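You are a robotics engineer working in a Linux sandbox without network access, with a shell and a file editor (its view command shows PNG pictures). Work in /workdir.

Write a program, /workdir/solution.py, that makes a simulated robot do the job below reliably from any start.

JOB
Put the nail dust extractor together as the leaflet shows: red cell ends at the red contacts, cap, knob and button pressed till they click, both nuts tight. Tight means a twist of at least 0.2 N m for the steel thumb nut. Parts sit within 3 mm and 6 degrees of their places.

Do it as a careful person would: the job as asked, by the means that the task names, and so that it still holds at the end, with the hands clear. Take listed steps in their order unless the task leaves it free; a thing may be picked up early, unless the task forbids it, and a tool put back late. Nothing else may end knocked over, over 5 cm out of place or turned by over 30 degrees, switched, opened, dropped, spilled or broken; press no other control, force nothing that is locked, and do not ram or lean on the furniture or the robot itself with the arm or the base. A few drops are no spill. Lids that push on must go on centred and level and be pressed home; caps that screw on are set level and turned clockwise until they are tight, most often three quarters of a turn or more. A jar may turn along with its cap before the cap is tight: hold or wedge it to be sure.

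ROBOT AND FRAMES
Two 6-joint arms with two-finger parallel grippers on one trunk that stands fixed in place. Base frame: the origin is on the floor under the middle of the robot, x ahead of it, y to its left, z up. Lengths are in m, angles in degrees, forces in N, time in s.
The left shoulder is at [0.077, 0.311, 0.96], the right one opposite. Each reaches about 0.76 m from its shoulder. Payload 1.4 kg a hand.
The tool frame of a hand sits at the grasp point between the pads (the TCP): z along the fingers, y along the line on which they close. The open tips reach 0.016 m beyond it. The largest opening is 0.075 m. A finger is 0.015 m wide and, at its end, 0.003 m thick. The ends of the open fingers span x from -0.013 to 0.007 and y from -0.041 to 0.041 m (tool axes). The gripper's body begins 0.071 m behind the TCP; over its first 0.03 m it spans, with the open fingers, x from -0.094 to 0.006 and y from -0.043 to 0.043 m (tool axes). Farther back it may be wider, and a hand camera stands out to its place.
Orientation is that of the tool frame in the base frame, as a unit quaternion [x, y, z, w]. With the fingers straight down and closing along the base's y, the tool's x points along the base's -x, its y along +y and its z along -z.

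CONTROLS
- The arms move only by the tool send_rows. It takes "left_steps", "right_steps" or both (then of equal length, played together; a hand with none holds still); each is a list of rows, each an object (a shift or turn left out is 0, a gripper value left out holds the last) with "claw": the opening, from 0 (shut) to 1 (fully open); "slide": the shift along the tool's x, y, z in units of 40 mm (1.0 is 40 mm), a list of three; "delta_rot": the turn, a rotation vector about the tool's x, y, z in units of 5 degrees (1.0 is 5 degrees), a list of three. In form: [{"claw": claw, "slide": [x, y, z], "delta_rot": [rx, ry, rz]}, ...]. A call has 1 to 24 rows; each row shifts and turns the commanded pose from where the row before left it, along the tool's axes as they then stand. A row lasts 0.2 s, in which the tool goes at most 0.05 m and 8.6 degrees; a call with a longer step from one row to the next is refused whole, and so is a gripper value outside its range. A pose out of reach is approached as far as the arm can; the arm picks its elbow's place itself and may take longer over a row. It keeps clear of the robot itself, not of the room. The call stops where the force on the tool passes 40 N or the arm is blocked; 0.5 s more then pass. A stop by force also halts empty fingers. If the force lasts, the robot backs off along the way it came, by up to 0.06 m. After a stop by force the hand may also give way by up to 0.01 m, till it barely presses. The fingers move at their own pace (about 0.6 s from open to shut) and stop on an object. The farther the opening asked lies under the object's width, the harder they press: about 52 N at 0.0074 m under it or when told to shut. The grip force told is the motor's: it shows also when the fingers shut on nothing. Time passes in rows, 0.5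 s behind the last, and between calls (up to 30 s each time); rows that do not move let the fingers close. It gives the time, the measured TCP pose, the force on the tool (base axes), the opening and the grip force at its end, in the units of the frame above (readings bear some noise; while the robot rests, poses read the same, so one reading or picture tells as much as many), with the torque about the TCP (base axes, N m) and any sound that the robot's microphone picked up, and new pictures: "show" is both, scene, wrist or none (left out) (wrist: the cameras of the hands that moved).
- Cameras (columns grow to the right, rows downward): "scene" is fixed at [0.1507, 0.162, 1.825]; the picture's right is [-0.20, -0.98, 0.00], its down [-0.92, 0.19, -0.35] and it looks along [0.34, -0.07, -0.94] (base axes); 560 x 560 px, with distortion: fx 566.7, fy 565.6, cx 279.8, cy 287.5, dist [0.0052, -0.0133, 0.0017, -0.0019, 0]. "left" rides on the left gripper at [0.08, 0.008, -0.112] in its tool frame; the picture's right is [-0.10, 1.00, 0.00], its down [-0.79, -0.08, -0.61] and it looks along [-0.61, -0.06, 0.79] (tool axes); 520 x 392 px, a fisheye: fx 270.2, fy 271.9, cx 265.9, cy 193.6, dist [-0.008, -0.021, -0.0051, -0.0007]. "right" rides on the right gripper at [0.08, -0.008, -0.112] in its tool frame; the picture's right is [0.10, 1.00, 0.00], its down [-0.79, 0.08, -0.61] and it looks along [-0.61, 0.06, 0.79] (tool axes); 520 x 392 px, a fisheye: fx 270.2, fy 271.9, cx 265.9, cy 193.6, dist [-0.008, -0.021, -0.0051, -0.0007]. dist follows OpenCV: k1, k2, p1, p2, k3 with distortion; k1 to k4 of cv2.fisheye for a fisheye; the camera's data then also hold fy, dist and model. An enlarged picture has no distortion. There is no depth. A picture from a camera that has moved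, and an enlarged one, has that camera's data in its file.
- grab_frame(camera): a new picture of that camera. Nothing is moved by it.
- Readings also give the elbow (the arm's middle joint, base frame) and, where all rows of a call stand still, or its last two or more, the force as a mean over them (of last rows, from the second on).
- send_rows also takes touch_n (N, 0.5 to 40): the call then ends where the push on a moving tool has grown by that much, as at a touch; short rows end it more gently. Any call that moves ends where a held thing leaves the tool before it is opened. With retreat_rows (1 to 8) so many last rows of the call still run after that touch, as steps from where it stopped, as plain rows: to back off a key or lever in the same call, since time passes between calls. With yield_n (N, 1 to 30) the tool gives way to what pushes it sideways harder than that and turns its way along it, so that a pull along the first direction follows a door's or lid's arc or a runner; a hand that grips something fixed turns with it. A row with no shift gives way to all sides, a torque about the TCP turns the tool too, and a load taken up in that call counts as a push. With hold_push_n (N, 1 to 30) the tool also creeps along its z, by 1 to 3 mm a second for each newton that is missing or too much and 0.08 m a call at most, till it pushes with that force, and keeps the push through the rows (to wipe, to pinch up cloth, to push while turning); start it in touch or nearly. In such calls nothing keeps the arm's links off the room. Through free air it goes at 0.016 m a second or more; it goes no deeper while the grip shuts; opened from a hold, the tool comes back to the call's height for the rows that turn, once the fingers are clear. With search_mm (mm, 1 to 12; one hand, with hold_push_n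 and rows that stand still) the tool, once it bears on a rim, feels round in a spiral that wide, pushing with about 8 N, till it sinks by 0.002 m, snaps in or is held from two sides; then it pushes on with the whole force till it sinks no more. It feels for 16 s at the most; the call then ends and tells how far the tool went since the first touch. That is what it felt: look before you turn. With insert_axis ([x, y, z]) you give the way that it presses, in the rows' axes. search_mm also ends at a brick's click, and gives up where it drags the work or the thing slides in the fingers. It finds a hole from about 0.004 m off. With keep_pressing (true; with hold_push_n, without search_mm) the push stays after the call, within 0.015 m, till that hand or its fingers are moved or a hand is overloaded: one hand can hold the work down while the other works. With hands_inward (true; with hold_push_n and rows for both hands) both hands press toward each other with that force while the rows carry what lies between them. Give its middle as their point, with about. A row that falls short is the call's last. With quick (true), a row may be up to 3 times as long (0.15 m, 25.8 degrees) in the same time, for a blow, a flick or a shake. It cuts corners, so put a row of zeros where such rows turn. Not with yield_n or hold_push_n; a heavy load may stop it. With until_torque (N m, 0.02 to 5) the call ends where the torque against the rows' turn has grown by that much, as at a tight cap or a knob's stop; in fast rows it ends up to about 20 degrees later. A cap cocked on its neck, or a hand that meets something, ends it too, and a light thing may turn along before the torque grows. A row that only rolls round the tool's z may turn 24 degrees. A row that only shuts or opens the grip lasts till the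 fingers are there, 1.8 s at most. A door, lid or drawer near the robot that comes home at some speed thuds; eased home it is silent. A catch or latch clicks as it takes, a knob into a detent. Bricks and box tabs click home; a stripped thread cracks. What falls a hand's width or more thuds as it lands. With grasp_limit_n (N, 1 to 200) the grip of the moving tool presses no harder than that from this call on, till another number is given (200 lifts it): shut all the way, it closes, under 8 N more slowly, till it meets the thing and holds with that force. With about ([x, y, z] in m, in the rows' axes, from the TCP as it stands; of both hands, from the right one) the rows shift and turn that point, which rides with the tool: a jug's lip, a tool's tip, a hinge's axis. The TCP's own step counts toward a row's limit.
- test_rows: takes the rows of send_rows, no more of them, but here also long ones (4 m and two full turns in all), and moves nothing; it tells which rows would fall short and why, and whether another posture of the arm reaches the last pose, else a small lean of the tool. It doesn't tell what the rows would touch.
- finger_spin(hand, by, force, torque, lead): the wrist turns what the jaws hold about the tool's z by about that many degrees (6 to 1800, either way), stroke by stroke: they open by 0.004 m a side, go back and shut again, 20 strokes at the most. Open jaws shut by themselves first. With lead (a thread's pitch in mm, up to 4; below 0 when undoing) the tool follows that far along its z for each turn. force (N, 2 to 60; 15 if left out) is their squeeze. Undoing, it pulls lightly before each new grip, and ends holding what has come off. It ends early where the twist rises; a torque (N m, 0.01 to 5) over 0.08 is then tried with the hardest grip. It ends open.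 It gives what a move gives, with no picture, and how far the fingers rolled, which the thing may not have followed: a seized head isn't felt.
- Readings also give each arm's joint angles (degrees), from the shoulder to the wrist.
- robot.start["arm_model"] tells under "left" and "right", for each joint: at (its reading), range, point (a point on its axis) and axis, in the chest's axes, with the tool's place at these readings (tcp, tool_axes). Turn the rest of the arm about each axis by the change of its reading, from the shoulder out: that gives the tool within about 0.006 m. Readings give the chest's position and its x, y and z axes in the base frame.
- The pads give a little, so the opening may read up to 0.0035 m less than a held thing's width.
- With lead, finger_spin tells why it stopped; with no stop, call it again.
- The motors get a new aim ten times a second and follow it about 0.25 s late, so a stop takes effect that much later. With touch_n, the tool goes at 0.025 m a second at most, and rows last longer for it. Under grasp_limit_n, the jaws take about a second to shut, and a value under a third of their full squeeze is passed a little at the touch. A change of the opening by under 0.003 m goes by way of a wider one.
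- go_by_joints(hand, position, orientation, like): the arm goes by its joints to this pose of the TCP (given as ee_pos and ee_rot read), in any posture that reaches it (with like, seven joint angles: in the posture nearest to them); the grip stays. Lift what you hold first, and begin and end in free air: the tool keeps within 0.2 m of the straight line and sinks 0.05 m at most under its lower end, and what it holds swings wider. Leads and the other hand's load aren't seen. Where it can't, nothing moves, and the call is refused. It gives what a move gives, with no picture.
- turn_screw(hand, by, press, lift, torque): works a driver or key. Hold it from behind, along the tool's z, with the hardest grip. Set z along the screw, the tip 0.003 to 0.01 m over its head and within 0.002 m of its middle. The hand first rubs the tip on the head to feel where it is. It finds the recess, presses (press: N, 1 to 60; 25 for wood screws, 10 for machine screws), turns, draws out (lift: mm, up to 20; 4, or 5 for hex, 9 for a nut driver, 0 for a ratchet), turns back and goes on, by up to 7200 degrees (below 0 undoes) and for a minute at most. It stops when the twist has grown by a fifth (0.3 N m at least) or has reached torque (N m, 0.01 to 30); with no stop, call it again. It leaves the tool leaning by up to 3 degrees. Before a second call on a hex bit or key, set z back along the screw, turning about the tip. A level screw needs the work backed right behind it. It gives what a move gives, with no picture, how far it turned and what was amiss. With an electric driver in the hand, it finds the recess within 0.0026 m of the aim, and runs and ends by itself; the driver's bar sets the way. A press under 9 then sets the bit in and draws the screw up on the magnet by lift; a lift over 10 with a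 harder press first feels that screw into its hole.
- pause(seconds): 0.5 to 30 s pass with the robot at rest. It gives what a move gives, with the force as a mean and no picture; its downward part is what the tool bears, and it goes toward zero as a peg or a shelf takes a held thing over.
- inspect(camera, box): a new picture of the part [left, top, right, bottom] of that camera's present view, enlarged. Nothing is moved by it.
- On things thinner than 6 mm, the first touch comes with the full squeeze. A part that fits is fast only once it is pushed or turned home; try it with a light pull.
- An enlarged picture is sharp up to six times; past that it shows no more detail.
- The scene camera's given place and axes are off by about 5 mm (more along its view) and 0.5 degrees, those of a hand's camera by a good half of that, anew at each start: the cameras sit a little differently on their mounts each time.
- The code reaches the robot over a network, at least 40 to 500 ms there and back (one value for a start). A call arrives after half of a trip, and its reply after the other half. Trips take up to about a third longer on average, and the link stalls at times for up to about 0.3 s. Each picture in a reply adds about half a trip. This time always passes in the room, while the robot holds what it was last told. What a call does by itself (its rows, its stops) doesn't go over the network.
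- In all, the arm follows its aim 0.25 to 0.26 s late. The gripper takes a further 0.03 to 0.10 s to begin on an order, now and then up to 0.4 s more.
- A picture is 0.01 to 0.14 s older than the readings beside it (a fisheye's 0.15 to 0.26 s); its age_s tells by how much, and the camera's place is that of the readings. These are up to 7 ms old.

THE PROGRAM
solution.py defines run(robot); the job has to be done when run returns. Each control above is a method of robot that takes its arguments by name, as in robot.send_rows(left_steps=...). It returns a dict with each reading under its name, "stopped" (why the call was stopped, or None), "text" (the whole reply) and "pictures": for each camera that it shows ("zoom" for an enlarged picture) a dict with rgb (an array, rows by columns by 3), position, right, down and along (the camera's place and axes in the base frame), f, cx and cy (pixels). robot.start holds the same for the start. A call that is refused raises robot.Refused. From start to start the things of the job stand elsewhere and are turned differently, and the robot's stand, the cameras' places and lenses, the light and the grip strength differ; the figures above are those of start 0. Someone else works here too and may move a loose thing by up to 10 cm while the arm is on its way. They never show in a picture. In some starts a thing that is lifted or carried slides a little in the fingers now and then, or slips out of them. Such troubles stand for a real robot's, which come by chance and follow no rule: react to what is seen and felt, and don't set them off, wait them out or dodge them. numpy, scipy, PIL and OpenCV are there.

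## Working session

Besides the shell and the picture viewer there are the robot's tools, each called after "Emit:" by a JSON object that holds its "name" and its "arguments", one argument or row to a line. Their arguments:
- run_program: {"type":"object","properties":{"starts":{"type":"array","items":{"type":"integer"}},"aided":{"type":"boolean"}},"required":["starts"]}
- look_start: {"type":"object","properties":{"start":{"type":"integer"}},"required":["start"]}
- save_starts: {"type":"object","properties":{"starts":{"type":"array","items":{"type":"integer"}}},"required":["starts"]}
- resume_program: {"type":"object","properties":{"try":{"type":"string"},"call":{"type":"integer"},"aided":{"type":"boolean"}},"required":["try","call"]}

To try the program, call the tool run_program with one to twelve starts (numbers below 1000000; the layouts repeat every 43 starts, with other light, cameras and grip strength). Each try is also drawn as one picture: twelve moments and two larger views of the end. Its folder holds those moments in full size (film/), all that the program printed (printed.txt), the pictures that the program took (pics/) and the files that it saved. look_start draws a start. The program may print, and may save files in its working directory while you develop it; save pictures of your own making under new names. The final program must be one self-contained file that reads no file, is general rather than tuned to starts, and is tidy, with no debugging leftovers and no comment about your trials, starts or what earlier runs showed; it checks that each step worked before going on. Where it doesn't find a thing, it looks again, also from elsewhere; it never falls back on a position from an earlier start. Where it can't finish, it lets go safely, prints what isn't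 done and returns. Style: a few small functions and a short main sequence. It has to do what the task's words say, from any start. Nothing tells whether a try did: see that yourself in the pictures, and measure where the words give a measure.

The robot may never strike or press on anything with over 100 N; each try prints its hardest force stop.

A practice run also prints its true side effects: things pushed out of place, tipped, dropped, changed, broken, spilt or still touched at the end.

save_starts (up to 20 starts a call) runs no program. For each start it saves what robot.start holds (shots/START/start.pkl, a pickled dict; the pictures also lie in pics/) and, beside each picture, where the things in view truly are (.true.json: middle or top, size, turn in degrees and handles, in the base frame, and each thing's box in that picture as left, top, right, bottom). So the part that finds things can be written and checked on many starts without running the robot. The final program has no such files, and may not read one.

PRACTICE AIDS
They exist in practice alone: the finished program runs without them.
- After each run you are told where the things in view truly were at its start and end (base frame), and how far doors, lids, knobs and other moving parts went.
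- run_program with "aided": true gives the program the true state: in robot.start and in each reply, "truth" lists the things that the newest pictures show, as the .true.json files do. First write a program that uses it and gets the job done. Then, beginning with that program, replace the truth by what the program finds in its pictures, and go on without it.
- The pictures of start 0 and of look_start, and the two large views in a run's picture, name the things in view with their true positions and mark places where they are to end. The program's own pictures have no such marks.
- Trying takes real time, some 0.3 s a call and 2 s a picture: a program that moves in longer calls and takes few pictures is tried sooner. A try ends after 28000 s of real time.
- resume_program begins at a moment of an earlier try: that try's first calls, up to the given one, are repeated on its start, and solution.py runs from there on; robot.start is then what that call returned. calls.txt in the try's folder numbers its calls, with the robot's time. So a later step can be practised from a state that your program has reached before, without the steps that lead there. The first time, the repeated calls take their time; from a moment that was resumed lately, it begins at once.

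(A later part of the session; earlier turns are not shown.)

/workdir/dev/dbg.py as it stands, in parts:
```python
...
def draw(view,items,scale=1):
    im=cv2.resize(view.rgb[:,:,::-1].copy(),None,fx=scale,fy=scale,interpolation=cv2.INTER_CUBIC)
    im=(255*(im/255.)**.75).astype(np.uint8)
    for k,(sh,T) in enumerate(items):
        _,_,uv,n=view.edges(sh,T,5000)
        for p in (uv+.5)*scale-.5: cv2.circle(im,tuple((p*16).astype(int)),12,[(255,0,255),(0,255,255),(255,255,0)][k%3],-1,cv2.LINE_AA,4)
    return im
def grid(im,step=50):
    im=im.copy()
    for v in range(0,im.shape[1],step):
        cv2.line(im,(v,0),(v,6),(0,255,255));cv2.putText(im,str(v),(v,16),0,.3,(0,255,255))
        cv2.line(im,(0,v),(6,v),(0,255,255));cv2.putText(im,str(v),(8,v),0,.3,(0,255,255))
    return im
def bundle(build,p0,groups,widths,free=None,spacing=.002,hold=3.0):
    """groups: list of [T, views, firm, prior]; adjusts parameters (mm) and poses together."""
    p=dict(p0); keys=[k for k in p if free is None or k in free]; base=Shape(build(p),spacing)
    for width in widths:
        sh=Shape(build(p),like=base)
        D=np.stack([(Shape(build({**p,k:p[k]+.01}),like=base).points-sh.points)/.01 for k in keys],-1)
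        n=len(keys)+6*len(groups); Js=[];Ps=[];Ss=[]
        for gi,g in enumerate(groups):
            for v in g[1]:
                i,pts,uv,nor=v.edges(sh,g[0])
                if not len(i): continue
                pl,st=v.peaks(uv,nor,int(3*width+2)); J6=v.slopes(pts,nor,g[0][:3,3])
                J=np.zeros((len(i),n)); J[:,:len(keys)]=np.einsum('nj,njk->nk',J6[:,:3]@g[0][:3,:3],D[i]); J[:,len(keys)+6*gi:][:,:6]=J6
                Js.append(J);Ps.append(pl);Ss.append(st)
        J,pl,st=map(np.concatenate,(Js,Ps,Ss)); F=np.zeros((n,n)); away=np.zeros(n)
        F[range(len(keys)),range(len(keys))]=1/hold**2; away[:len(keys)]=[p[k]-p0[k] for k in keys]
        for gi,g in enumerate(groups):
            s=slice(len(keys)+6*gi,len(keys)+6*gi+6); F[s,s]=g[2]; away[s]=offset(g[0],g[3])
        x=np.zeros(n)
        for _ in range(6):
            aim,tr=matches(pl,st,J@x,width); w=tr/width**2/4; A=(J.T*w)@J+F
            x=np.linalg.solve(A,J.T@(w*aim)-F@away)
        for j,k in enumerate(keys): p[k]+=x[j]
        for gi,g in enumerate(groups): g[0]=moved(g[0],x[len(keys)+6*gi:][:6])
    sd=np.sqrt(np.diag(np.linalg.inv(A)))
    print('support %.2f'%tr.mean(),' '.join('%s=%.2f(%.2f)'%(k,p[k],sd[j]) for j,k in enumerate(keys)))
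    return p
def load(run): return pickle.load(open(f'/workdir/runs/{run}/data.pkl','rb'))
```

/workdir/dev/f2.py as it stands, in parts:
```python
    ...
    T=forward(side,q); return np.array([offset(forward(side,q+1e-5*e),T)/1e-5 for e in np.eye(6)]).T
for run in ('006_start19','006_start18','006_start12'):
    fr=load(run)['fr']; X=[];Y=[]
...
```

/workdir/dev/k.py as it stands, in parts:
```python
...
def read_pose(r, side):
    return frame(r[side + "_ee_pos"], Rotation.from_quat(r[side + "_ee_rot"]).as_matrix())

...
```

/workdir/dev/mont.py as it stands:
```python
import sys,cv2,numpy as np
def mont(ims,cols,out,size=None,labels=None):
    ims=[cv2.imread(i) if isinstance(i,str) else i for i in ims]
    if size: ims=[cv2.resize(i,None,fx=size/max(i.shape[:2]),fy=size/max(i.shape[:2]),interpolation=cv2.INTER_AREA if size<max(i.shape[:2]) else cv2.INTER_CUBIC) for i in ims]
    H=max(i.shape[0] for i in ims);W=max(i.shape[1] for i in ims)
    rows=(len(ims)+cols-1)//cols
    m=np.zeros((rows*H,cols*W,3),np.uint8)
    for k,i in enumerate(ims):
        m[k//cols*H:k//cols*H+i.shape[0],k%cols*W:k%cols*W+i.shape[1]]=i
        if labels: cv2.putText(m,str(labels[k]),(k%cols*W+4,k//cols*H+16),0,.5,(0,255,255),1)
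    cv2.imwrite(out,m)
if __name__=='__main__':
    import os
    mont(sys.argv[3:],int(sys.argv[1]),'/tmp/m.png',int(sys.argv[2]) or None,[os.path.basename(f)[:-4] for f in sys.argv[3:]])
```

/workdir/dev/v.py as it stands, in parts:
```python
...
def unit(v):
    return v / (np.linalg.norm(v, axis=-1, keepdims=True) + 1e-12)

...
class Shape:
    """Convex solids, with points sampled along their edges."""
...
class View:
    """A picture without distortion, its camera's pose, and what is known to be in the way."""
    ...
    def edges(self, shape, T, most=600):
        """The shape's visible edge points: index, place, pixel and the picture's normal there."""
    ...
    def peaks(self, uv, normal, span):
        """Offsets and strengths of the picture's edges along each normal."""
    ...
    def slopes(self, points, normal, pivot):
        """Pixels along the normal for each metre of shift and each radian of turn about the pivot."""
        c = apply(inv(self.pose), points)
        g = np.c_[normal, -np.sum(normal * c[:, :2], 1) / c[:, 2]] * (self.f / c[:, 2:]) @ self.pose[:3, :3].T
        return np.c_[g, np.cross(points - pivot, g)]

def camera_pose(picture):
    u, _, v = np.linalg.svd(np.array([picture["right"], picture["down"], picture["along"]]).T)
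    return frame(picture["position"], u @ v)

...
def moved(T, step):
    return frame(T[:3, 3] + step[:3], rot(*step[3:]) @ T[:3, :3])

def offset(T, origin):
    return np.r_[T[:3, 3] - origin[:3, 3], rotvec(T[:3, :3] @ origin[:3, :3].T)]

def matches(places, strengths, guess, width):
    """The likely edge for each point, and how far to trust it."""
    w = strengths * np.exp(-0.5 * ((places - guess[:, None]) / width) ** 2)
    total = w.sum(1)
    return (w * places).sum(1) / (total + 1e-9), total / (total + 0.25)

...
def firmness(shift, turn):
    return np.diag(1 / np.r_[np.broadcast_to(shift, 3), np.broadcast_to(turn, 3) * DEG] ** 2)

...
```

Emit:
{"name": "run_program", "arguments": {
  "starts": [4,16],
  "aided": true
}}

```text
start 4: the program crashed; ended at 61 s after 47 calls; force stops 0; side effects: none; picture: runs/007_start4/film.png
truly, at the start (base frame, m): extractor housing middle [0.413, -0.08, 0.798], turned -90.0 degrees; fan motor middle [0.239, 0.03, 0.767], turned -139.0 degrees; fan wheel middle [0.292, 0.293, 0.755], turned -47.0 degrees; battery cell middle [0.335, -0.264, 0.753], turned -156.0 degrees; battery cell middle [0.228, -0.298, 0.747], turned -107.0 degrees; wrist rest middle [0.318, -0.41, 0.767], turned -90.0 degrees; filter frame middle [0.476, 0.133, 0.756], turned -90.0 degrees; pleated filter middle [0.454, 0.402, 0.748], turned 67.0 degrees; pleated filter middle [0.423, -0.492, 0.751], turned -87.0 degrees; copper grille middle [0.476, -0.293, 0.758], turned -90.0 degrees; rubber washer middle [0.217, 0.159, 0.744], turned 179.0 degrees; rubber washer middle [0.365, 0.144, 0.75], turned -53.0 degrees; yellow fan cap middle [0.368, 0.088, 0.752], turned 90.0 degrees; speed knob middle [0.321, 0.121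, 0.754], turned 30.0 degrees; power button middle [0.271, 0.176, 0.753], turned -77.0 degrees; steel thumb nut middle [0.373, -0.213, 0.752], turned -125.0 degrees
truly, at the end (base frame, m): extractor housing middle [0.413, -0.08, 0.798], turned -90.0 degrees; fan motor middle [0.239, 0.03, 0.767], turned -139.0 degrees; fan wheel middle [0.292, 0.293, 0.755], turned -46.0 degrees; battery cell middle [0.335, -0.264, 0.753], turned -156.0 degrees; battery cell middle [0.228, -0.298, 0.747], turned -107.0 degrees; wrist rest middle [0.318, -0.41, 0.767], turned -90.0 degrees; filter frame middle [0.476, 0.133, 0.756], turned -90.0 degrees; pleated filter middle [0.454, 0.402, 0.748], turned 67.0 degrees; pleated filter middle [0.423, -0.492, 0.751], turned -87.0 degrees; copper grille middle [0.476, -0.293, 0.758], turned -90.0 degrees; rubber washer middle [0.217, 0.159, 0.744], turned 179.0 degrees; rubber washer middle [0.365, 0.144, 0.75], turned -53.0 degrees; yellow fan cap middle [0.368, 0.088, 0.752], turned 90.0 degrees; speed knob middle [0.321, 0.121, 0.754], turned 31.0 degrees; power button middle [0.271, 0.176, 0.753], turned -77.0 degrees; steel thumb nut middle [0.373, -0.213, 0.752], turned -125.0 degrees
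Traceback (most recent call last):
  File "solution.py", line 18, in run
    P=np.array([H[0]-.09,H[1]+.045,.8]); a.joints(hand_pose(P+[0,0,.1],0,tilt)); a.go(hand_pose(P,0,tilt),2)
                                         ~~~~~~~~^^^^^^^^^^^^^^^^^^^^^^^^^^^^^^
  File "/workdir/dev/x1.py", line 17, in joints
    s.r=s.robot.go_by_joints(hand=s.side,position=T[:3,3].tolist(),orientation=Rotation.from_matrix(T[:3,:3]).as_quat().tolist()); s.cmd=T
        ~~~~~~~~~~~~~~~~~~~~^^^^^^^^^^^^^^^^^^^^^^^^^^^^^^^^^^^^^^^^^^^^^^^^^^^^^^^^^^^^^^^^^^^^^^^^^^^^^^^^^^^^^^^^^^^^^^^^^^^^^
Refused: it found no way there; nothing moved

start 16: the program ran to its end; ended at 99 s after 80 calls; force stops 0; side effects: none; picture: runs/007_start16/film.png
truly, at the start (base frame, m): extractor housing middle [0.413, -0.03, 0.798], turned -90.0 degrees; fan motor middle [0.386, 0.406, 0.763], turned -175.0 degrees; fan wheel middle [0.274, 0.326, 0.755], turned 58.0 degrees; battery cell middle [0.35, -0.245, 0.753], turned -90.0 degrees; battery cell middle [0.239, -0.275, 0.75], turned -29.0 degrees; wrist rest middle [0.289, -0.414, 0.765], turned 165.0 degrees; filter frame middle [0.476, 0.183, 0.756], turned -90.0 degrees; pleated filter middle [0.478, 0.418, 0.751], turned -152.0 degrees; pleated filter middle [0.456, -0.406, 0.754], turned -87.0 degrees; copper grille middle [0.458, -0.218, 0.758], turned -84.0 degrees; rubber washer middle [0.248, -0.003, 0.747], turned -137.0 degrees; rubber washer middle [0.282, 0.142, 0.75], turned 173.0 degrees; yellow fan cap middle [0.43, 0.077, 0.752], turned 90.0 degrees; speed knob middle [0.366, 0.192, 0.754], turned -32.0 degrees; power button middle [0.25, 0.185, 0.75], turned 105.0 degrees; steel thumb nut middle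 [0.35, -0.165, 0.752], turned 90.0 degrees
truly, at the end (base frame, m): extractor housing middle [0.413, -0.03, 0.798], turned -90.0 degrees; fan motor middle [0.386, 0.406, 0.763], turned -175.0 degrees; fan wheel middle [0.274, 0.326, 0.755], turned 58.0 degrees; battery cell middle [0.35, -0.245, 0.753], turned -90.0 degrees; battery cell middle [0.239, -0.275, 0.75], turned -29.0 degrees; wrist rest middle [0.289, -0.414, 0.765], turned 165.0 degrees; filter frame middle [0.476, 0.183, 0.756], turned -90.0 degrees; pleated filter middle [0.478, 0.418, 0.751], turned -152.0 degrees; pleated filter middle [0.456, -0.406, 0.754], turned -87.0 degrees; copper grille middle [0.458, -0.218, 0.758], turned -84.0 degrees; rubber washer middle [0.248, -0.003, 0.747], turned -137.0 degrees; rubber washer middle [0.282, 0.142, 0.75], turned 173.0 degrees; yellow fan cap middle [0.43, 0.077, 0.752], turned 90.0 degrees; speed knob middle [0.366, 0.192, 0.754], turned -32.0 degrees; power button middle [0.249, 0.185, 0.75], turned 104.0 degrees; steel thumb nut middle [0.35, -0.165, 0.752], turned 90.0 degrees
```

```bash
cd /workdir/runs; cut -c1-420 007_start16/log.txt; cut -c1-200 007_start4/log.txt | head -20
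```

```text
1x1.6 [-0.43 -1.01  1.83  1.08  0.   -2.25] [-0.08 -0.17 -0.03  0.26 -0.01 -0.18] [-0.76 -0.28  1.23] 5.2 [-0.3, -0.7, -0.5]
1x2.2 row 3 steps farther than a row can; nothing moved
1dec row 3 steps farther than a row can; nothing moved
2x1.3 [-0.25 -0.26 -0.43  0.84 -0.2  -0.18] [-0.02 -0.05  0.71 -0.4  -0.1  -0.18] [-2.31  0.06 -2.47] 10.1 [-1.4, 0.5, -0.8]
2dec [ 0.36 -0.3   0.54 -0.19 -0.13 -0.56] [ 0.12  0.09  0.36 -0.26 -0.03 -0.09] [-0.94  0.8  -1.87] 13.6 [-3.0, 0.9, -0.2]
1x1.6 [ 0.19  0.09  0.05 -0.19  0.24  0.22] [ 0.11  0.01  0.14 -0.22  0.12 -0.16] [ 0.27  1.1  -0.7 ] 16.4 [-0.5, -0.6, -0.8]
1x2.2 row 3 steps farther than a row can; nothing moved
1dec row 3 steps farther than a row can; nothing moved
2x1.3 [ 0.46 -0.4   0.08  0.27 -0.34 -0.12] [ 0.01 -0.15  0.5  -0.23 -0.01 -0.24] [-1.62  0.42 -1.02] 21.2 [-2.3, -0.2, -0.4]
2dec [ 0.26  0.6   0.63 -1.43  0.33 -0.27] [-0.04  0.38 -0.03  0.09  0.01 -0.08] [-0.81 -0.02 -1.86] 24.7 [3.0, -0.6, -0.3]
1x1.6 [-0.44 -1.    1.74  1.25 -1.3   1.05] [-0.07 -0.4   0.48 -0.13 -0.46 -0.01] [-1.21 -1.81  1.02] 28.8 [-0.2, 0.4, -0.3]
1x2.2 row 3 steps farther than a row can; nothing moved
1dec row 3 steps farther than a row can; nothing moved
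2x1.3 [-0.85 -1.17 -0.59 -1.46  0.25  0.21] [ 0.05 -0.26  0.71 -0.64 -0.33 -0.39] [-0.05 -0.24 -0.92] 33.7 [-7.5, 0.5, -1.8]
2dec [ 0.62 -0.13  0.81 -0.72 -0.24 -0.63] [-0.1   0.23  0.4   0.04 -0.06 -0.05] [-2.19 -0.81 -4.14] 37.2 [2.2, 0.1, 0.0]
1x1.6 [ 0.42  0.21  1.14  0.65 -0.79 -1.14] [ 0.05  0.27  0.51  0.22 -0.18 -0.09] [-3.3   0.35 -5.29] 39.9 [3.9, -0.6, 0.3]
1x2.2 row 3 steps farther than a row can; nothing moved
1dec row 3 steps farther than a row can; nothing moved
2x1.3 [-0.32  0.3   0.76  0.01 -0.15  0.88] [-0.07  0.31 -0.29  0.26  0.14 -0.15] [-0.25 -0.1  -1.4 ] 44.7 [-2.5, -0.5, -1.1]
2dec [ 0.06 -0.25 -1.17  0.82  0.41 -0.96] [ 0.21  0.28 -0.13  0.16 -0.02 -0.18] [-0.3   2.   -1.96] 48.2 [2.6, -0.6, 0.7]
0 cmd [323.  15. 790.] pos [324.8   9.4 803.9] lag [ 0.29  1.63  0.79 -0.98  0.38  0.39] [-0.1, -0.4, 3.6] [0.03, 0.1, -0.07] None
0 cmd [323.  15. 780.] pos [324.1   9.7 794.7] lag [ 0.33  1.8   0.7  -1.21  0.37  0.35] [0.2, -1.7, 4.9] [0.11, 0.1, -0.04] None
0 cmd [323.  15. 775.] pos [324.1   9.7 794.4] lag [ 0.3   2.41  0.82 -1.86  0.46  0.39] [-0.2, -0.7, 7.4] [0.12, 0.03, -0.07] None
0 cmd [323.  15. 770.] pos [324.1   9.8 794. ] lag [ 0.26  2.9   1.12 -2.74  0.54  0.43] [0.0, -1.2, 10.4] [0.18, 0.05, 0.0] None
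0 cmd [323.  15. 765.] pos [324.    9.7 793.7] lag [ 0.28  3.47  1.31 -3.5   0.54  0.41] [-0.3, 0.2, 12.7] [0.22, 0.03, -0.07] None
0 cmd [323.  15. 760.] pos [324.1   9.7 793.5] lag [ 0.27  4.06  1.51 -4.29  0.54  0.42] [-1.0, 0.3, 14.3] [0.21, 0.07, -0.02] None
0 cmd [323.  15. 755.] pos [324.1   9.7 793.3] lag [ 0.23  4.6   1.76 -5.16  0.61  0.34] [-1.6, 2.2, 16.1] [0.24, 0.01, -0.02] None
0 cmd [323.  15. 750.] pos [324.2   9.8 793. ] lag [ 0.18  5.13  2.   -6.03  0.69  0.39] [-3.9, 3.8, 18.7] [0.18, 0.01, -0.02] None
0 cmd [323.  15. 760.] pos [324.3   9.8 793.5] lag [ 0.17  3.9   1.75 -4.54  0.69  0.4 ] [-2.5, 2.5, 15.4] [0.09, -0.1, 0.04] None
0 cmd [323.  15. 770.] pos [324.    9.7 794.1] lag [ 0.17  2.83  1.22 -2.86  0.78  0.39] [-2.1, 1.0, 11.0] [0.06, -0.1, -0.05] None
0 cmd [323.  15. 780.] pos [324.3   9.9 794.3] lag [ 0.12  1.66  0.78 -1.25  0.78  0.44] [-1.6, 1.6, 6.6] [0.03, -0.08, -0.03] None
0 cmd [323.  15. 790.] pos [324.1  10.1 794.8] lag [0.16 0.58 0.25 0.28 0.69 0.41] [-2.3, 2.4, 1.6] [-0.06, -0.09, -0.03] None
0.4 cmd [323.  15. 790.] pos [323.5  10.8 800. ] lag [-0.01  1.28  0.65 -1.06  0.86  0.37] [-0.3, -0.4, 4.4] [0.03, 0.14, -0.07] None
0.4 cmd [323.  15. 780.] pos [324.4   9.9 793.6] lag [-0.02  1.7   0.96 -1.64  0.84  0.29] [-0.8, -0.3, 8.9] [0.09, 0.14, -0.05] None
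0.4 cmd [323.  15. 775.] pos [324.4   9.9 793.3] lag [-0.02  2.38  1.2  -2.55  0.84  0.29] [-2.0, 0.7, 11.4] [0.07, 0.14, -0.03] None
0.4 cmd [323.  15. 770.] pos [324.2   9.7 793. ] lag [ 0.02  3.06  1.43 -3.48  0.83  0.25] [-2.3, 1.5, 13.7] [0.03, 0.13, -0.02] None
0.4 cmd [323.  15. 765.] pos [324.2   9.7 792.7] lag [ 0.02  3.76  1.62 -4.37  0.83  0.25] [-3.7, 3.0, 14.8] [0.09, 0.18, 0.04] None
0.4 cmd [323.  15. 760.] pos [324.1   9.6 792.4] lag [ 0.05  4.47  1.8  -5.27  0.82  0.22] [-4.8, 3.5, 19.0] [0.12, 0.14, 0.04] None
0.4 cmd [323.  15. 755.] pos [324.3   9.6 792. ] lag [ 0.1   5.15  2.   -6.17  0.65  0.2 ] [-5.5, 3.6, 22.0] [0.13, 0.18, 0.07] None
0.4 cmd [323.  15. 750.] pos [324.4   9.7 791.7] lag [ 0.08  5.89  2.12 -7.02  0.67  0.33] [-6.7, 4.9, 26.0] [0.15, 0.19, 0.07] None
0.4 cmd [323.  15. 760.] pos [324.6   9.5 792.3] lag [ 0.07  4.37  1.92 -5.28  0.69  0.45] [-4.8, 4.0, 20.3] [0.0, 0.09, 0.07] None
0.4 cmd [323.  15. 770.] pos [324.6   9.7 793. ] lag [ 0.09  3.04  1.42 -3.37  0.6   0.46] [-3.4, 3.3, 15.5] [-0.09, 0.03, 0.0] None
0.4 cmd [323.  15. 780.] pos [324.7   9.9 793.4] lag [ 0.06  1.67  0.93 -1.49  0.61  0.49] [-2.4, 0.6, 8.7] [-0.05, -0.04, -0.02] None
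0.4 cmd [323.  15. 790.] pos [324.9   9.7 794.2] lag [0.06 0.34 0.48 0.28 0.61 0.49] [-1.0, -0.2, 3.7] [-0.03, -0.02, -0.02] None
hold5 cmd [323.  15. 800.] pos [327.7  12.6 794.3] lag [ 0.11 -0.42 -0.44  2.1  -0.85 -0.45] [0.1, -0.4, 8.8] [0.16, -0.03, 0.09] None
time_s: 88.4
left_ee_pos: [0.3277, 0.0126, 0.7943]
left_ee_rot: [-0.003, 1.0, -0.002, 0.013]
left_contact_force: [0.1, -0.4, 8.8]
left_mean force: [0.0, -0.4, 5.75]
left_moment: [0.16, -0.03, 0.09]
left_grip_width: 0.0
left_grasp_force: 45.6
left_joint angles: [43.0, 42.1, 0.0, 90.1, 46.5, 90.9, 43.
hold10 cmd [323.  15. 800.] pos [327.6  12.4 793.8] lag [ 0.11 -0.56 -0.33  2.05 -0.77 -0.45] [-0.7, 1.2, 12.1] [0.16, 0.01, 0.06] None
time_s: 91.5
left_ee_pos: [0.3276, 0.0124, 0.7938]
left_ee_rot: [-0.003, 1.0, -0.002, 0.012]
left_contact_force: [-0.7, 1.2, 12.1]
left_mean force: [-0.48, 0.7, 11.77]
left_moment: [0.16, 0.01, 0.06]
left_grip_width: 0.0
left_grasp_force: 45.8
left_joint angles: [43.0, 42.2, 0.0, 90.2, 46.4, 90.7, 4
hold20 cmd [323.  15. 800.] pos [327.1  11.6 792.5] lag [-0.09 -0.78 -0.39  2.38  0.13  0.09] [-2.3, 3.1, 22.1] [0.21, 0.08, 0.07] None
time_s: 94.6
left_ee_pos: [0.3271, 0.0116, 0.7925]
left_ee_rot: [0.0, 1.0, -0.008, 0.007]
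left_contact_force: [-2.3, 3.1, 22.1]
left_mean force: [-1.82, 2.63, 19.0]
left_moment: [0.21, 0.08, 0.07]
left_grip_width: 0.0
left_grasp_force: 45.7
left_joint angles: [42.8, 42.4, 0.0, 90.2, 46.2, 89.9, 42.9
test 0 0.3 0.77 left hand would fall short: row 15, 16, 17, 18 (row 15: the arm would meet the robot's body; short by 0.006 m and 0.0 degrees; no clear posture reaches the last pose from here)
test 0 0.3 0.82 left hand would fall short: row 14, 15, 16, 17, 18 (row 14: the arm would meet the robot's body; short by 0.013 m and 0.0 degrees; no clear posture reaches the last pose from here)
test 0 0.3 0.87 left hand would fall short: row 14, 15, 16, 17, 18 (row 14: the arm would meet the robot's body; short by 0.009 m and 0.0 degrees; no clear posture reaches the last pose from here)
test 0 0.1 0.77 left hand would fall short: row 17, 18 (row 17: the arm would meet the robot's body; short by 0.013 m and 0.0 degrees; no clear posture reaches the last pose from here)
test 0 0.1 0.82 left hand would fall short: row 17, 18 (row 17: the arm would meet the robot's body; short by 0.012 m and 0.0 degrees; no clear posture reaches the last pose from here)
test 0 0.1 0.87 left hand would fall short: row 17, 18 (row 17: the arm would meet the robot's body; short by 0.011 m and 0.0 degrees; no clear posture reaches the last pose from here)
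test 1.2 0.3 0.77 left hand would fall short: row 15, 16, 17, 18 (row 15: the arm would meet the robot's body; short by 0.005 m and 0.0 degrees; no clear posture reaches the last pose from here)
test 1.2 0.3 0.82 left hand would fall short: row 17, 18 (row 17: the arm would meet the robot's body; short by 0.012 m and 0.0 degrees; no clear posture reaches the last pose from here)
test 1.2 0.3 0.87 left hand would fall short: row 18 (row 18: the arm would meet the robot's body; short by 0.014 m and 0.0 degrees; no clear posture reaches the last pose from here)
test 1.2 0.1 0.77 left hand would fall short: row 15, 16, 17, 18 (row 15: the arm would meet the robot's body; short by 0.014 m and 0.0 degrees; no clear posture reaches the last pose from here)
test 1.2 0.1 0.82 left hand would fall short: row 16, 17, 18 (row 16: the arm would meet the robot's body; short by 0.006 m and 0.0 degrees; no clear posture reaches the last pose from here)
test 1.2 0.1 0.87 left hand would fall short: row 17, 18 (row 17: the arm would meet the robot's body; short by 0.008 m and 0.0 degrees; no clear posture reaches the last pose from here)
1x1.6 [-0.01 -0.9  -0.74  2.22  1.64  2.38] [-0.07 -0.36  0.22  0.38  0.19  0.26] [-2.3   0.26  1.42] 5.0 [0.4, -0.4, 1.4]
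1x2.2 row 3 steps farther than a row can; nothing moved
1dec row 3 steps farther than a row can; nothing moved
2x1.3 [ 0.07 -0.52  0.24  0.29 -0.34  0.55] [ 0.03  0.08  0.42  0.   -0.17 -0.09] [-2.5   0.05 -1.82] 9.3 [0.4, 0.6, -1.0]
2dec [ 0.13  0.25  0.75 -0.74 -0.79 -0.47] [-0.07  0.28  0.12  0.2   0.08 -0.03] [-1.93  0.1  -1.74] 12.8 [-0.1, 0.4, -0.1]
1x1.6 [ 0.4   0.75 -0.76  1.15  0.26 -0.15] [-0.05  0.68  0.11  0.45  0.12 -0.05] [-3.41  0.62 -3.59] 15.3 [2.3, 0.3, -0.5]
1x2.2 row 3 steps farther than a row can; nothing moved
1dec row 3 steps farther than a row can; nothing moved
2x1.3 [ 0.22  0.31  0.68 -0.46  0.28  1.04] [ 0.04  0.29  0.7  -0.29 -0.09 -0.04] [-3.08  0.44 -4.09] 19.6 [-5.3, 1.6, -1.9]
2dec [ 0.24  1.22  0.55  0.18 -0.37 -1.32] [-0.02  0.25 -0.27  0.17 -0.    0.08] [ 0.42 -0.23 -0.29] 23.0 [1.7, -0.3, 0.1]
1x1.6 [ 0.35 -2.12  1.56  0.47 -0.62  0.65] [ 0.05 -0.94  0.41  0.11 -0.4   0.09] [-1.18 -0.64  5.99] 26.9 [0.5, 0.8, 0.6]
1x2.2 row 3 steps farther than a row can; nothing moved
1dec row 3 steps farther than a row can; nothing moved
2x1.3 [-1.32 -0.93  0.42  0.89 -0.31  0.91] [-0.06 -0.15  0.66  0.02 -0.05  0.07] [-2.72 -0.53 -2.19] 31.2 [-2.1, 1.3, -0.6]
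2dec [ 1.41  0.23  0.52 -0.43 -0.59  0.2 ] [ 0.08  0.35 -0.35 -0.11 -0.33 -0.05] [ 1.5  -0.34 -1.1 ] 34.7 [-8.2, 0.8, -1.9]
1x1.6 [-0.02  0.87 -0.17 -1.01 -0.18 -0.44] [-0.11  0.82  0.47  0.03 -0.16 -0.21] [-3.11 -1.02 -9.64] 37.3 [3.6, -0.4, -0.8]
1x2.2 row 3 steps farther than a row can; nothing moved
1dec row 3 steps farther than a row can; nothing moved
2x1.3 [-0.35  0.87 -0.33  1.07 -0.05 -0.24] [ 0.04  0.67  0.98  0.08  0.02 -0.06] [ -5.15   0.97 -11.08] 41.6 [5.2, -0.5, -0.3]
2dec [ 0.7   0.29  1.22 -0.39 -0.12 -0.2 ] [-0.21  0.36 -0.    0.33  0.04  0.09] [-1.94 -1.67 -3.44] 45.0 [1.7, -0.3, 0.5]
```

```bash
cd /workdir
cd dev; cat > m5b.py <<'E'
from dbg import *
ims=[]
for run in ('006_start12','006_start18'):
    d=load(run)['shots']
    for i in (0,1,2):
        s=d[i];v=View(s['pic']); ims.append(grid((255*(v.rgb[:,:,::-1]/255)**.5).astype(np.uint8)))
        print(s['r'][s['side']+'_grip_width'],v.f,v.centre)
mont(ims,3,'/tmp/m.png')
E
python m5b.py
```

```text
0.0751 715.0 [246.9 239.9]
0.03 1367.5 [264.6 305.3]
0.0 1367.5 [264.6 305.3]
0.075 715.0 [246.9 239.9]
0.0305 1367.5 [264.6 305.3]
0.0 1367.5 [264.6 305.3]
```

View /tmp/m.png

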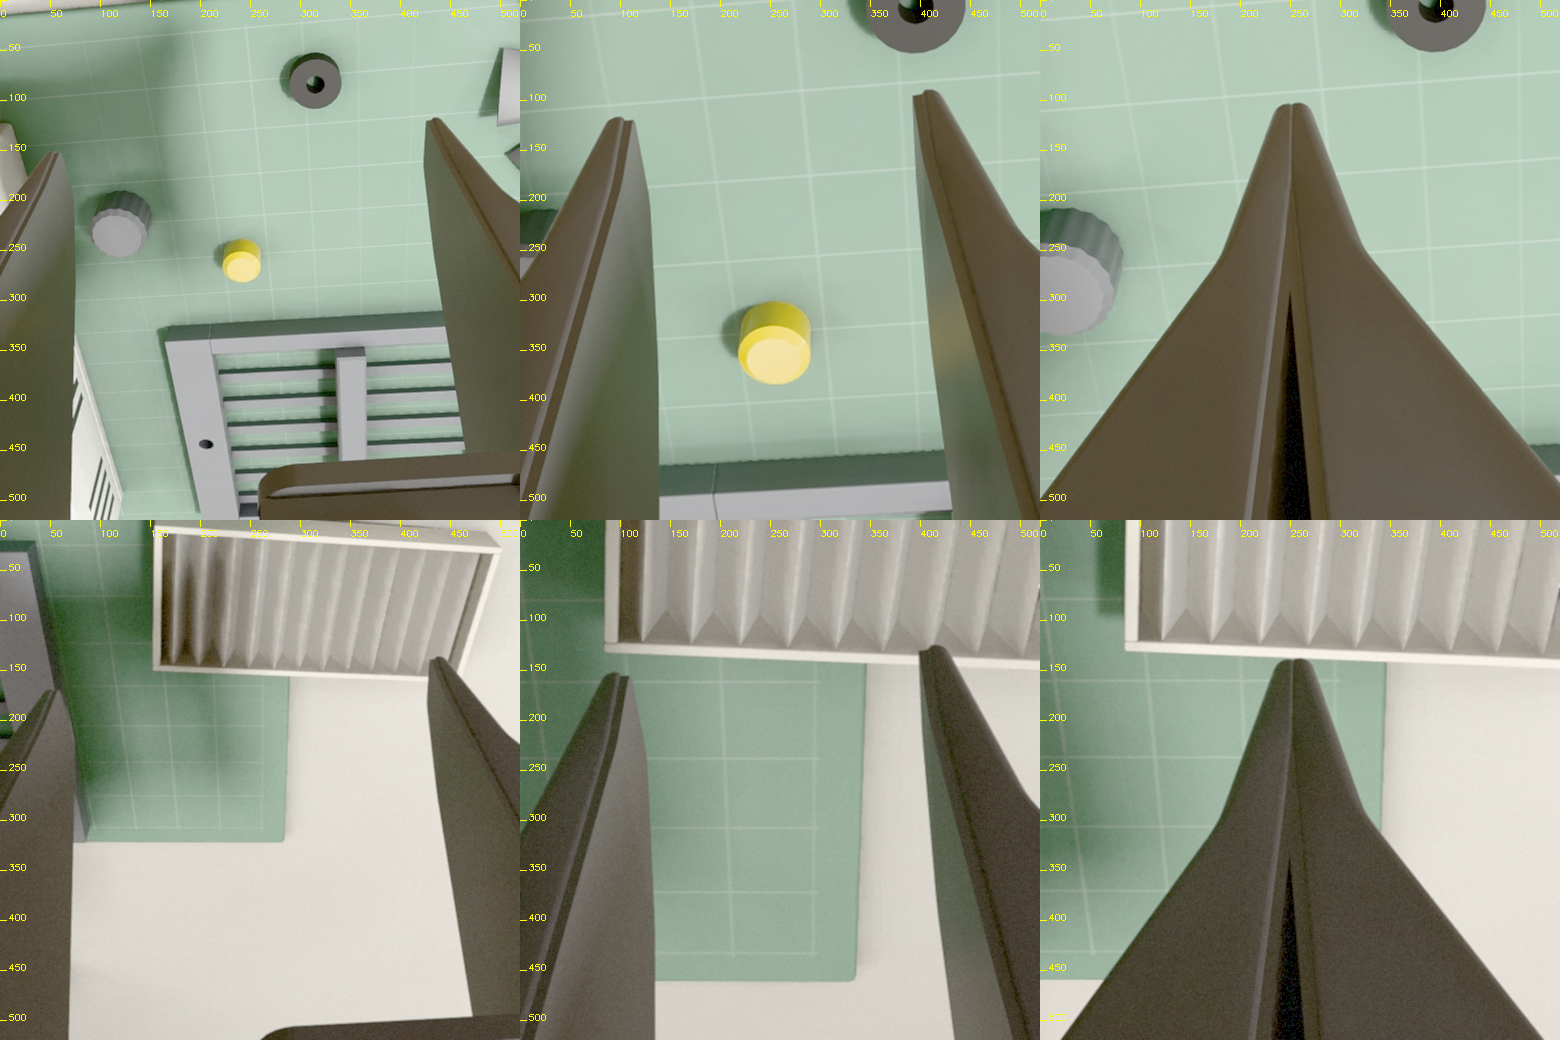

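```bash
cd /workdir/dev; cat > m6b.py <<'E'
from dbg import *
def fingers(p,opening):
    g=type('P',(),p); S=[]
    for sign in (1,-1):
        y=opening*500
        ring=lambda x0,t,z:[[x0,sign*y,z],[6,sign*y,z],[6,sign*(y+t),z],[x0,sign*(y+t*.8),z]]
        L=[ring(g.a0,g.t0,16),ring(g.a1,g.t1,g.z1),ring(g.a2,g.t2,g.z2),ring(g.a3,g.t3,-45)]
        S+=[np.array(x)/1000 for x in zip(L,L[1:])]
    return S
p0=dict(a0=2,t0=2,z1=10,a1=-5,t1=3.5,z2=-7,a2=-20,t2=7,a3=-58,t3=19)
V=[]
for run in ('006_start19','006_start18','006_start12'):
    d=load(run)['shots']
    for side in ('left','right'):
        V.append([(s['r'][side+'_grip_width'],View(s['pic'],inv(read_pose(s['r'],side))@camera_pose(s['pic']))) for s in d if s['tag']=='finger' and s['side']==side])
keys=list(p0); p=dict(p0); Ts=[np.eye(4) for _ in V]; F6=firmness(.002,.25)
for it,width in enumerate((20,14,10,8,6,6,4,4,3,3,2,2,1.5,1.5)):
    n=len(keys)+6*len(V); Js=[];Ps=[];Ss=[]
    for gi,g in enumerate(V):
        for o,v in g:
            base=Shape(fingers(p0,o),.001); sh=Shape(fingers(p,o),like=base); sh.sharp[:]=False
            D=np.stack([(Shape(fingers({**p,k:p[k]+.01},o),like=base).points-sh.points)/.01 for k in keys],-1)
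            i,pts,uv,nor=v.edges(sh,Ts[gi]); keep=np.abs(sh.ways[i][:,2])>.3; keep|=sh.points[i][:,2]>.0159
            if o==0: keep&=np.abs(sh.points[i][:,1])>1e-4
            i,pts,uv,nor=i[keep],pts[keep],uv[keep],nor[keep]
            pl,st=v.peaks(uv,nor,int(3*width+2)); J6=v.slopes(pts,nor,Ts[gi][:3,3])
            J=np.zeros((len(i),n)); J[:,:len(keys)]=np.einsum('nj,njk->nk',J6[:,:3],D[i]); J[:,len(keys)+6*gi:][:,:6]=J6
            Js.append(J);Ps.append(pl);Ss.append(st**5)
    J,pl,st=map(np.concatenate,(Js,Ps,Ss)); F=np.zeros((n,n)); away=np.zeros(n)
    F[range(len(keys)),range(len(keys))]=1/(.3 if it<3 else 3)**2; away[:len(keys)]=[p[k]-p0[k] for k in keys]
    for gi in range(len(V)):
        s=slice(len(keys)+6*gi,len(keys)+6*gi+6); F[s,s]=F6; away[s]=offset(Ts[gi],np.eye(4))
    x=np.zeros(n)
    for _ in range(6):
        aim,tr=matches(pl,st,J@x,width); w=tr/width**2/10; A=(J.T*w)@J+F; x=np.linalg.solve(A,J.T@(w*aim)-F@away)
    for j,k in enumerate(keys): p[k]+=x[j]
    Ts=[moved(T,x[len(keys)+6*gi:][:6]) for gi,T in enumerate(Ts)]
print({k:round(float(v),2) for k,v in p.items()},tr.mean())
for T in Ts: print(offset(T,np.eye(4))*[1e3,1e3,1e3,57.3,57.3,57.3])
for g in V[:2]: print(g[0][1].pose.round(4))
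ims=[]
for o,v in V[4]:
    sh=Shape(fingers(p,o),.001); sh.sharp[:]=False; ims.append(draw(v,[(sh,Ts[4])]))
mont(ims,3,'/tmp/m.png')
E
python m6b.py
```

```text
{'a0': 2.04, 't0': -0.19, 'z1': 11.88, 'a1': -11.69, 't1': 1.99, 'z2': -13.2, 'a2': -28.47, 't2': 6.4, 'a3': -50.09, 't3': 19.72} 0.507449486283927
[ 1.578 -1.464 -0.786  0.347 -0.089  0.102]
[ 2.486 -2.942  0.032  0.221 -0.03   0.433]
[ 2.4   -1.068 -4.73  -0.023 -0.018 -0.093]
[ 2.519  1.571  3.81  -0.195 -0.027  0.002]
[ 3.334 -0.801 -0.34   0.094  0.058 -0.265]
[ 3.319  0.956  1.052 -0.069  0.042 -0.22 ]
[[-0.099 -0.786 -0.61   0.081]
 [ 0.995 -0.078 -0.062  0.008]
 [ 0.001 -0.613  0.79  -0.113]
 [ 0.     0.     0.     1.   ]]
[[ 0.096 -0.787 -0.61   0.079]
 [ 0.995  0.076  0.058 -0.008]
 [ 0.001 -0.612  0.791 -0.111]
 [ 0.     0.     0.     1.   ]]
```

View /tmp/m.png

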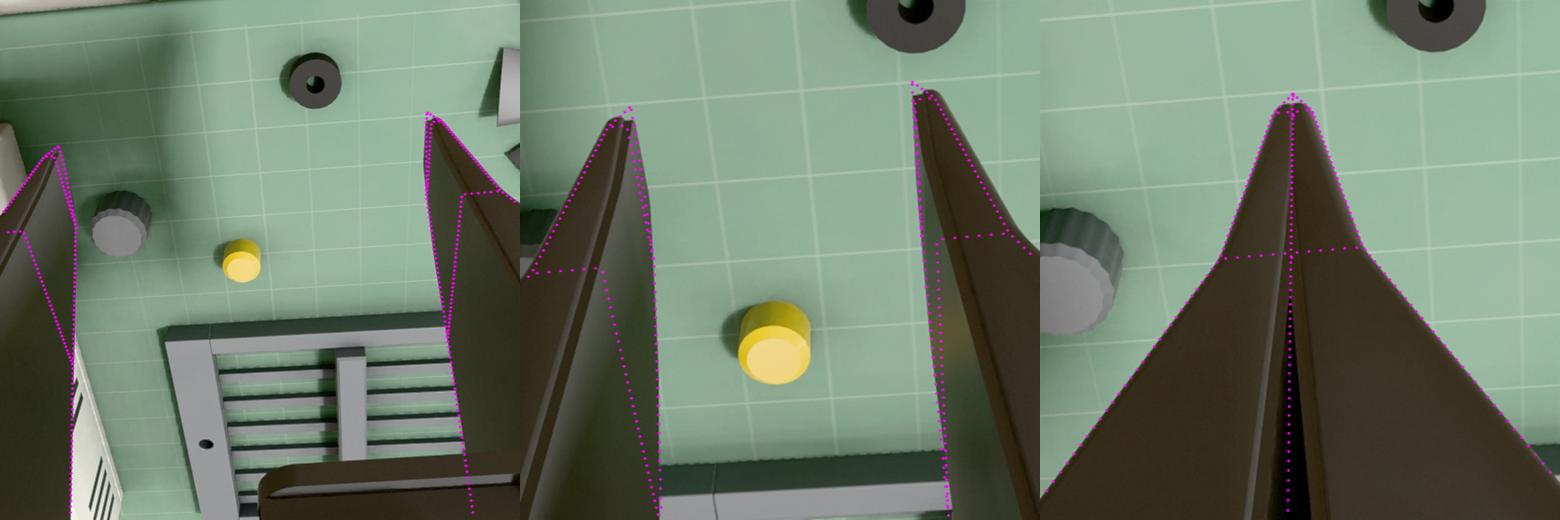

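```bash
cd /workdir/dev; cat > m6c.py <<'E'
from dbg import *
class Wire:
    def __init__(s,corners,opening):
        P=[];W=[]
        for sign in (1,-1):
            c=(np.array(corners)/1000+[0,opening/2,0])*[1,sign,1]
            for a,b in zip(c,c[1:]):
                P.append(np.linspace(a,b,14)[1:-1]); W.append(np.tile(unit(b-a),(12,1)))
        s.points,s.ways=np.vstack(P),np.vstack(W)
    def outline(s,eye): return np.arange(len(s.points))
    def hides(s,eye,p): return np.zeros(len(p),bool)
def fingers(p,o):
    g=type('P',(),p); return Wire([[6,.2,16],[6,g.y0,16],[g.x0,g.y1,g.z1],[g.x2,g.y2,g.z2],[g.x3,g.y3,-32]],o)
p0=dict(y0=1.5,x0=6,y1=2.5,z1=14,x2=6,y2=6.5,z2=-11,x3=6,y3=14)
V=[]
for run in ('006_start19','006_start18','006_start12'):
    d=load(run)['shots']
    for side in ('left','right'):
        V.append([(s['r'][side+'_grip_width'],View(s['pic'],inv(read_pose(s['r'],side))@camera_pose(s['pic']))) for s in d if s['tag']=='finger' and s['side']==side])
keys=[k for k in p0 if k not in('y0',)]; p=dict(p0); Ts=[np.eye(4) for _ in V]; F6=firmness(.002,.25)
for it,width in enumerate((20,14,10,8,6,6,4,4,3,3,2,2,1.5,1.5)):
    n=len(keys)+6*len(V); Js=[];Ps=[];Ss=[]
    for gi,g in enumerate(V):
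        for o,v in g:
            sh=fingers(p,o)
            D=np.stack([(fingers({**p,k:p[k]+.01},o).points-sh.points)/.01 for k in keys],-1)
            i,pts,uv,nor=v.edges(sh,Ts[gi])
            pl,st=v.peaks(uv,nor,int(3*width+2)); J6=v.slopes(pts,nor,Ts[gi][:3,3])
            J=np.zeros((len(i),n)); J[:,:len(keys)]=np.einsum('nj,njk->nk',J6[:,:3],D[i]); J[:,len(keys)+6*gi:][:,:6]=J6
            Js.append(J);Ps.append(pl);Ss.append(st**5)
    J,pl,st=map(np.concatenate,(Js,Ps,Ss)); F=np.zeros((n,n)); away=np.zeros(n)
    F[range(len(keys)),range(len(keys))]=1/(.3 if it<3 else 3)**2; away[:len(keys)]=[p[k]-p0[k] for k in keys]
    for gi in range(len(V)):
        s=slice(len(keys)+6*gi,len(keys)+6*gi+6); F[s,s]=F6; away[s]=offset(Ts[gi],np.eye(4))
    x=np.zeros(n)
    for _ in range(6):
        aim,tr=matches(pl,st,J@x,width); w=tr/width**2/4; A=(J.T*w)@J+F; x=np.linalg.solve(A,J.T@(w*aim)-F@away)
    for j,k in enumerate(keys): p[k]+=x[j]
    Ts=[moved(T,x[len(keys)+6*gi:][:6]) for gi,T in enumerate(Ts)]
print({k:round(float(v),2) for k,v in p.items()},tr.mean(),np.sqrt(np.average((aim-J@x)**2,weights=tr)))
for T in Ts: print(offset(T,np.eye(4))*[1e3,1e3,1e3,57.3,57.3,57.3])
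ims=[draw(v,[(fingers(p,o),Ts[4])]) for o,v in V[4]]
mont(ims,3,'/tmp/m.png')
E
python m6c.py
```

```text
{'y0': 1.5, 'x0': 8.64, 'y1': 1.26, 'z1': 13.55, 'x2': 8.93, 'y2': 6.32, 'z2': -15.25, 'x3': 8.9, 'y3': 13.36} 0.33608360240809027 1.0413981628252647
[-0.938 -1.35   0.772  0.148 -0.078  0.041]
[ 2.164 -3.052 -1.97   0.135 -0.025 -0.08 ]
[-0.123 -1.001 -3.087 -0.076  0.019  0.021]
[ 2.266  1.215  1.768 -0.061  0.086 -0.053]
[ 1.358 -0.745  0.33   0.126  0.091 -0.011]
[ 2.466  0.499 -0.195  0.176 -0.086  0.2  ]
```

View /tmp/m.png

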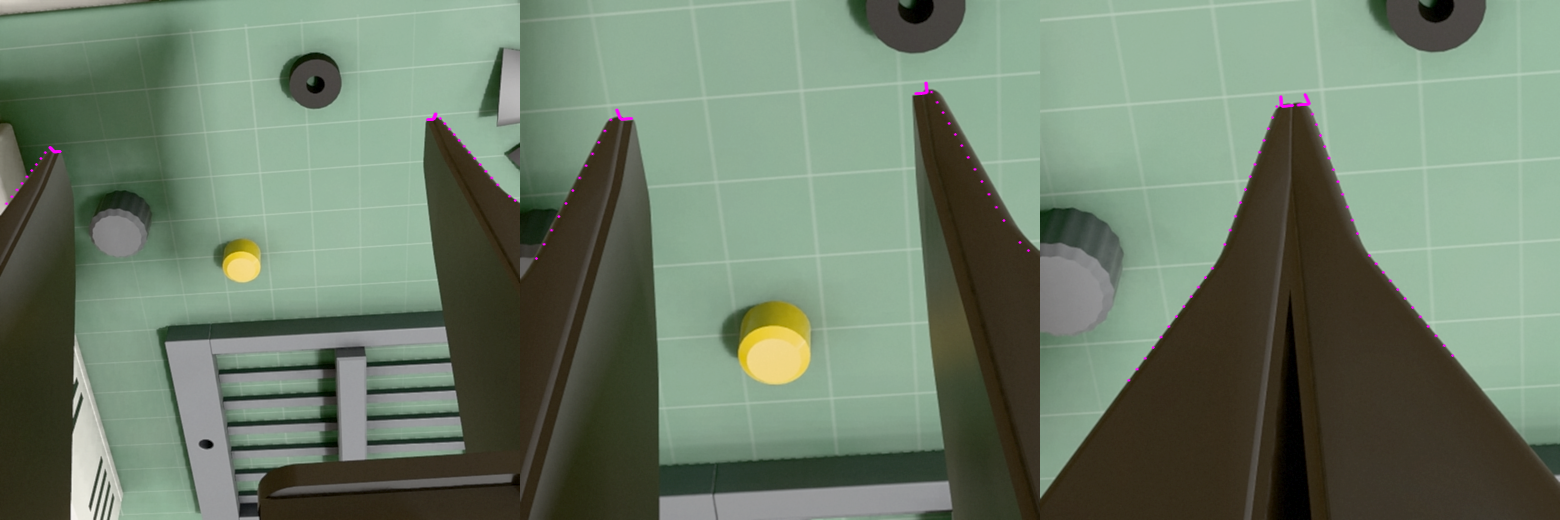

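```bash
cd /workdir/dev; python - <<'E'
s=open('m6c.py').read()
s=s.replace("Wire([[6,.2,16],[6,g.y0,16],[g.x0,g.y1,g.z1],[g.x2,g.y2,g.z2],[g.x3,g.y3,-32]],o)","Wire([[g.b,0,-20],[g.a,0,13],[6,0,16],[6,2,16],[6,g.y2,g.z2],[6,g.y3,-25]],o)")
s=s.replace("p0=dict(y0=1.5,x0=6,y1=2.5,z1=14,x2=6,y2=6.5,z2=-11,x3=6,y3=14)","p0=dict(a=-7,b=-30,y2=7,z2=-11,y3=13)")
s=s.replace("and s['side']==side])","and s['side']==side][:1])").replace("(s['r'][side+'_grip_width'],View","(.075,View")
s=s.replace("ims=[draw(v,[(fingers(p,o),Ts[4])]) for o,v in V[4]]","ims=[draw(g[0][1],[(fingers(p,.075),T)],3)[250:950] for g,T in zip(V[2:5],Ts[2:5])]").replace("mont(ims,3,","mont(ims,1,")
open('m6c.py','w').write(s)
E
python m6c.py
```

```text
{'a': -8.7, 'b': -30.71, 'y2': 8.35, 'z2': -11.53, 'y3': 13.38} 0.5497170414054825 1.022143229755741
[-0.58  -1.76   0.277 -0.004  0.024 -0.016]
[ 0.517 -3.272  0.932 -0.027 -0.018  0.064]
[-0.005 -0.996 -3.329 -0.088 -0.032  0.065]
[ 0.343  1.728  4.468 -0.063  0.034  0.055]
[ 1.356 -0.783  0.671  0.006  0.032 -0.009]
[ 1.314  1.159  1.617  0.057 -0.012 -0.093]
```

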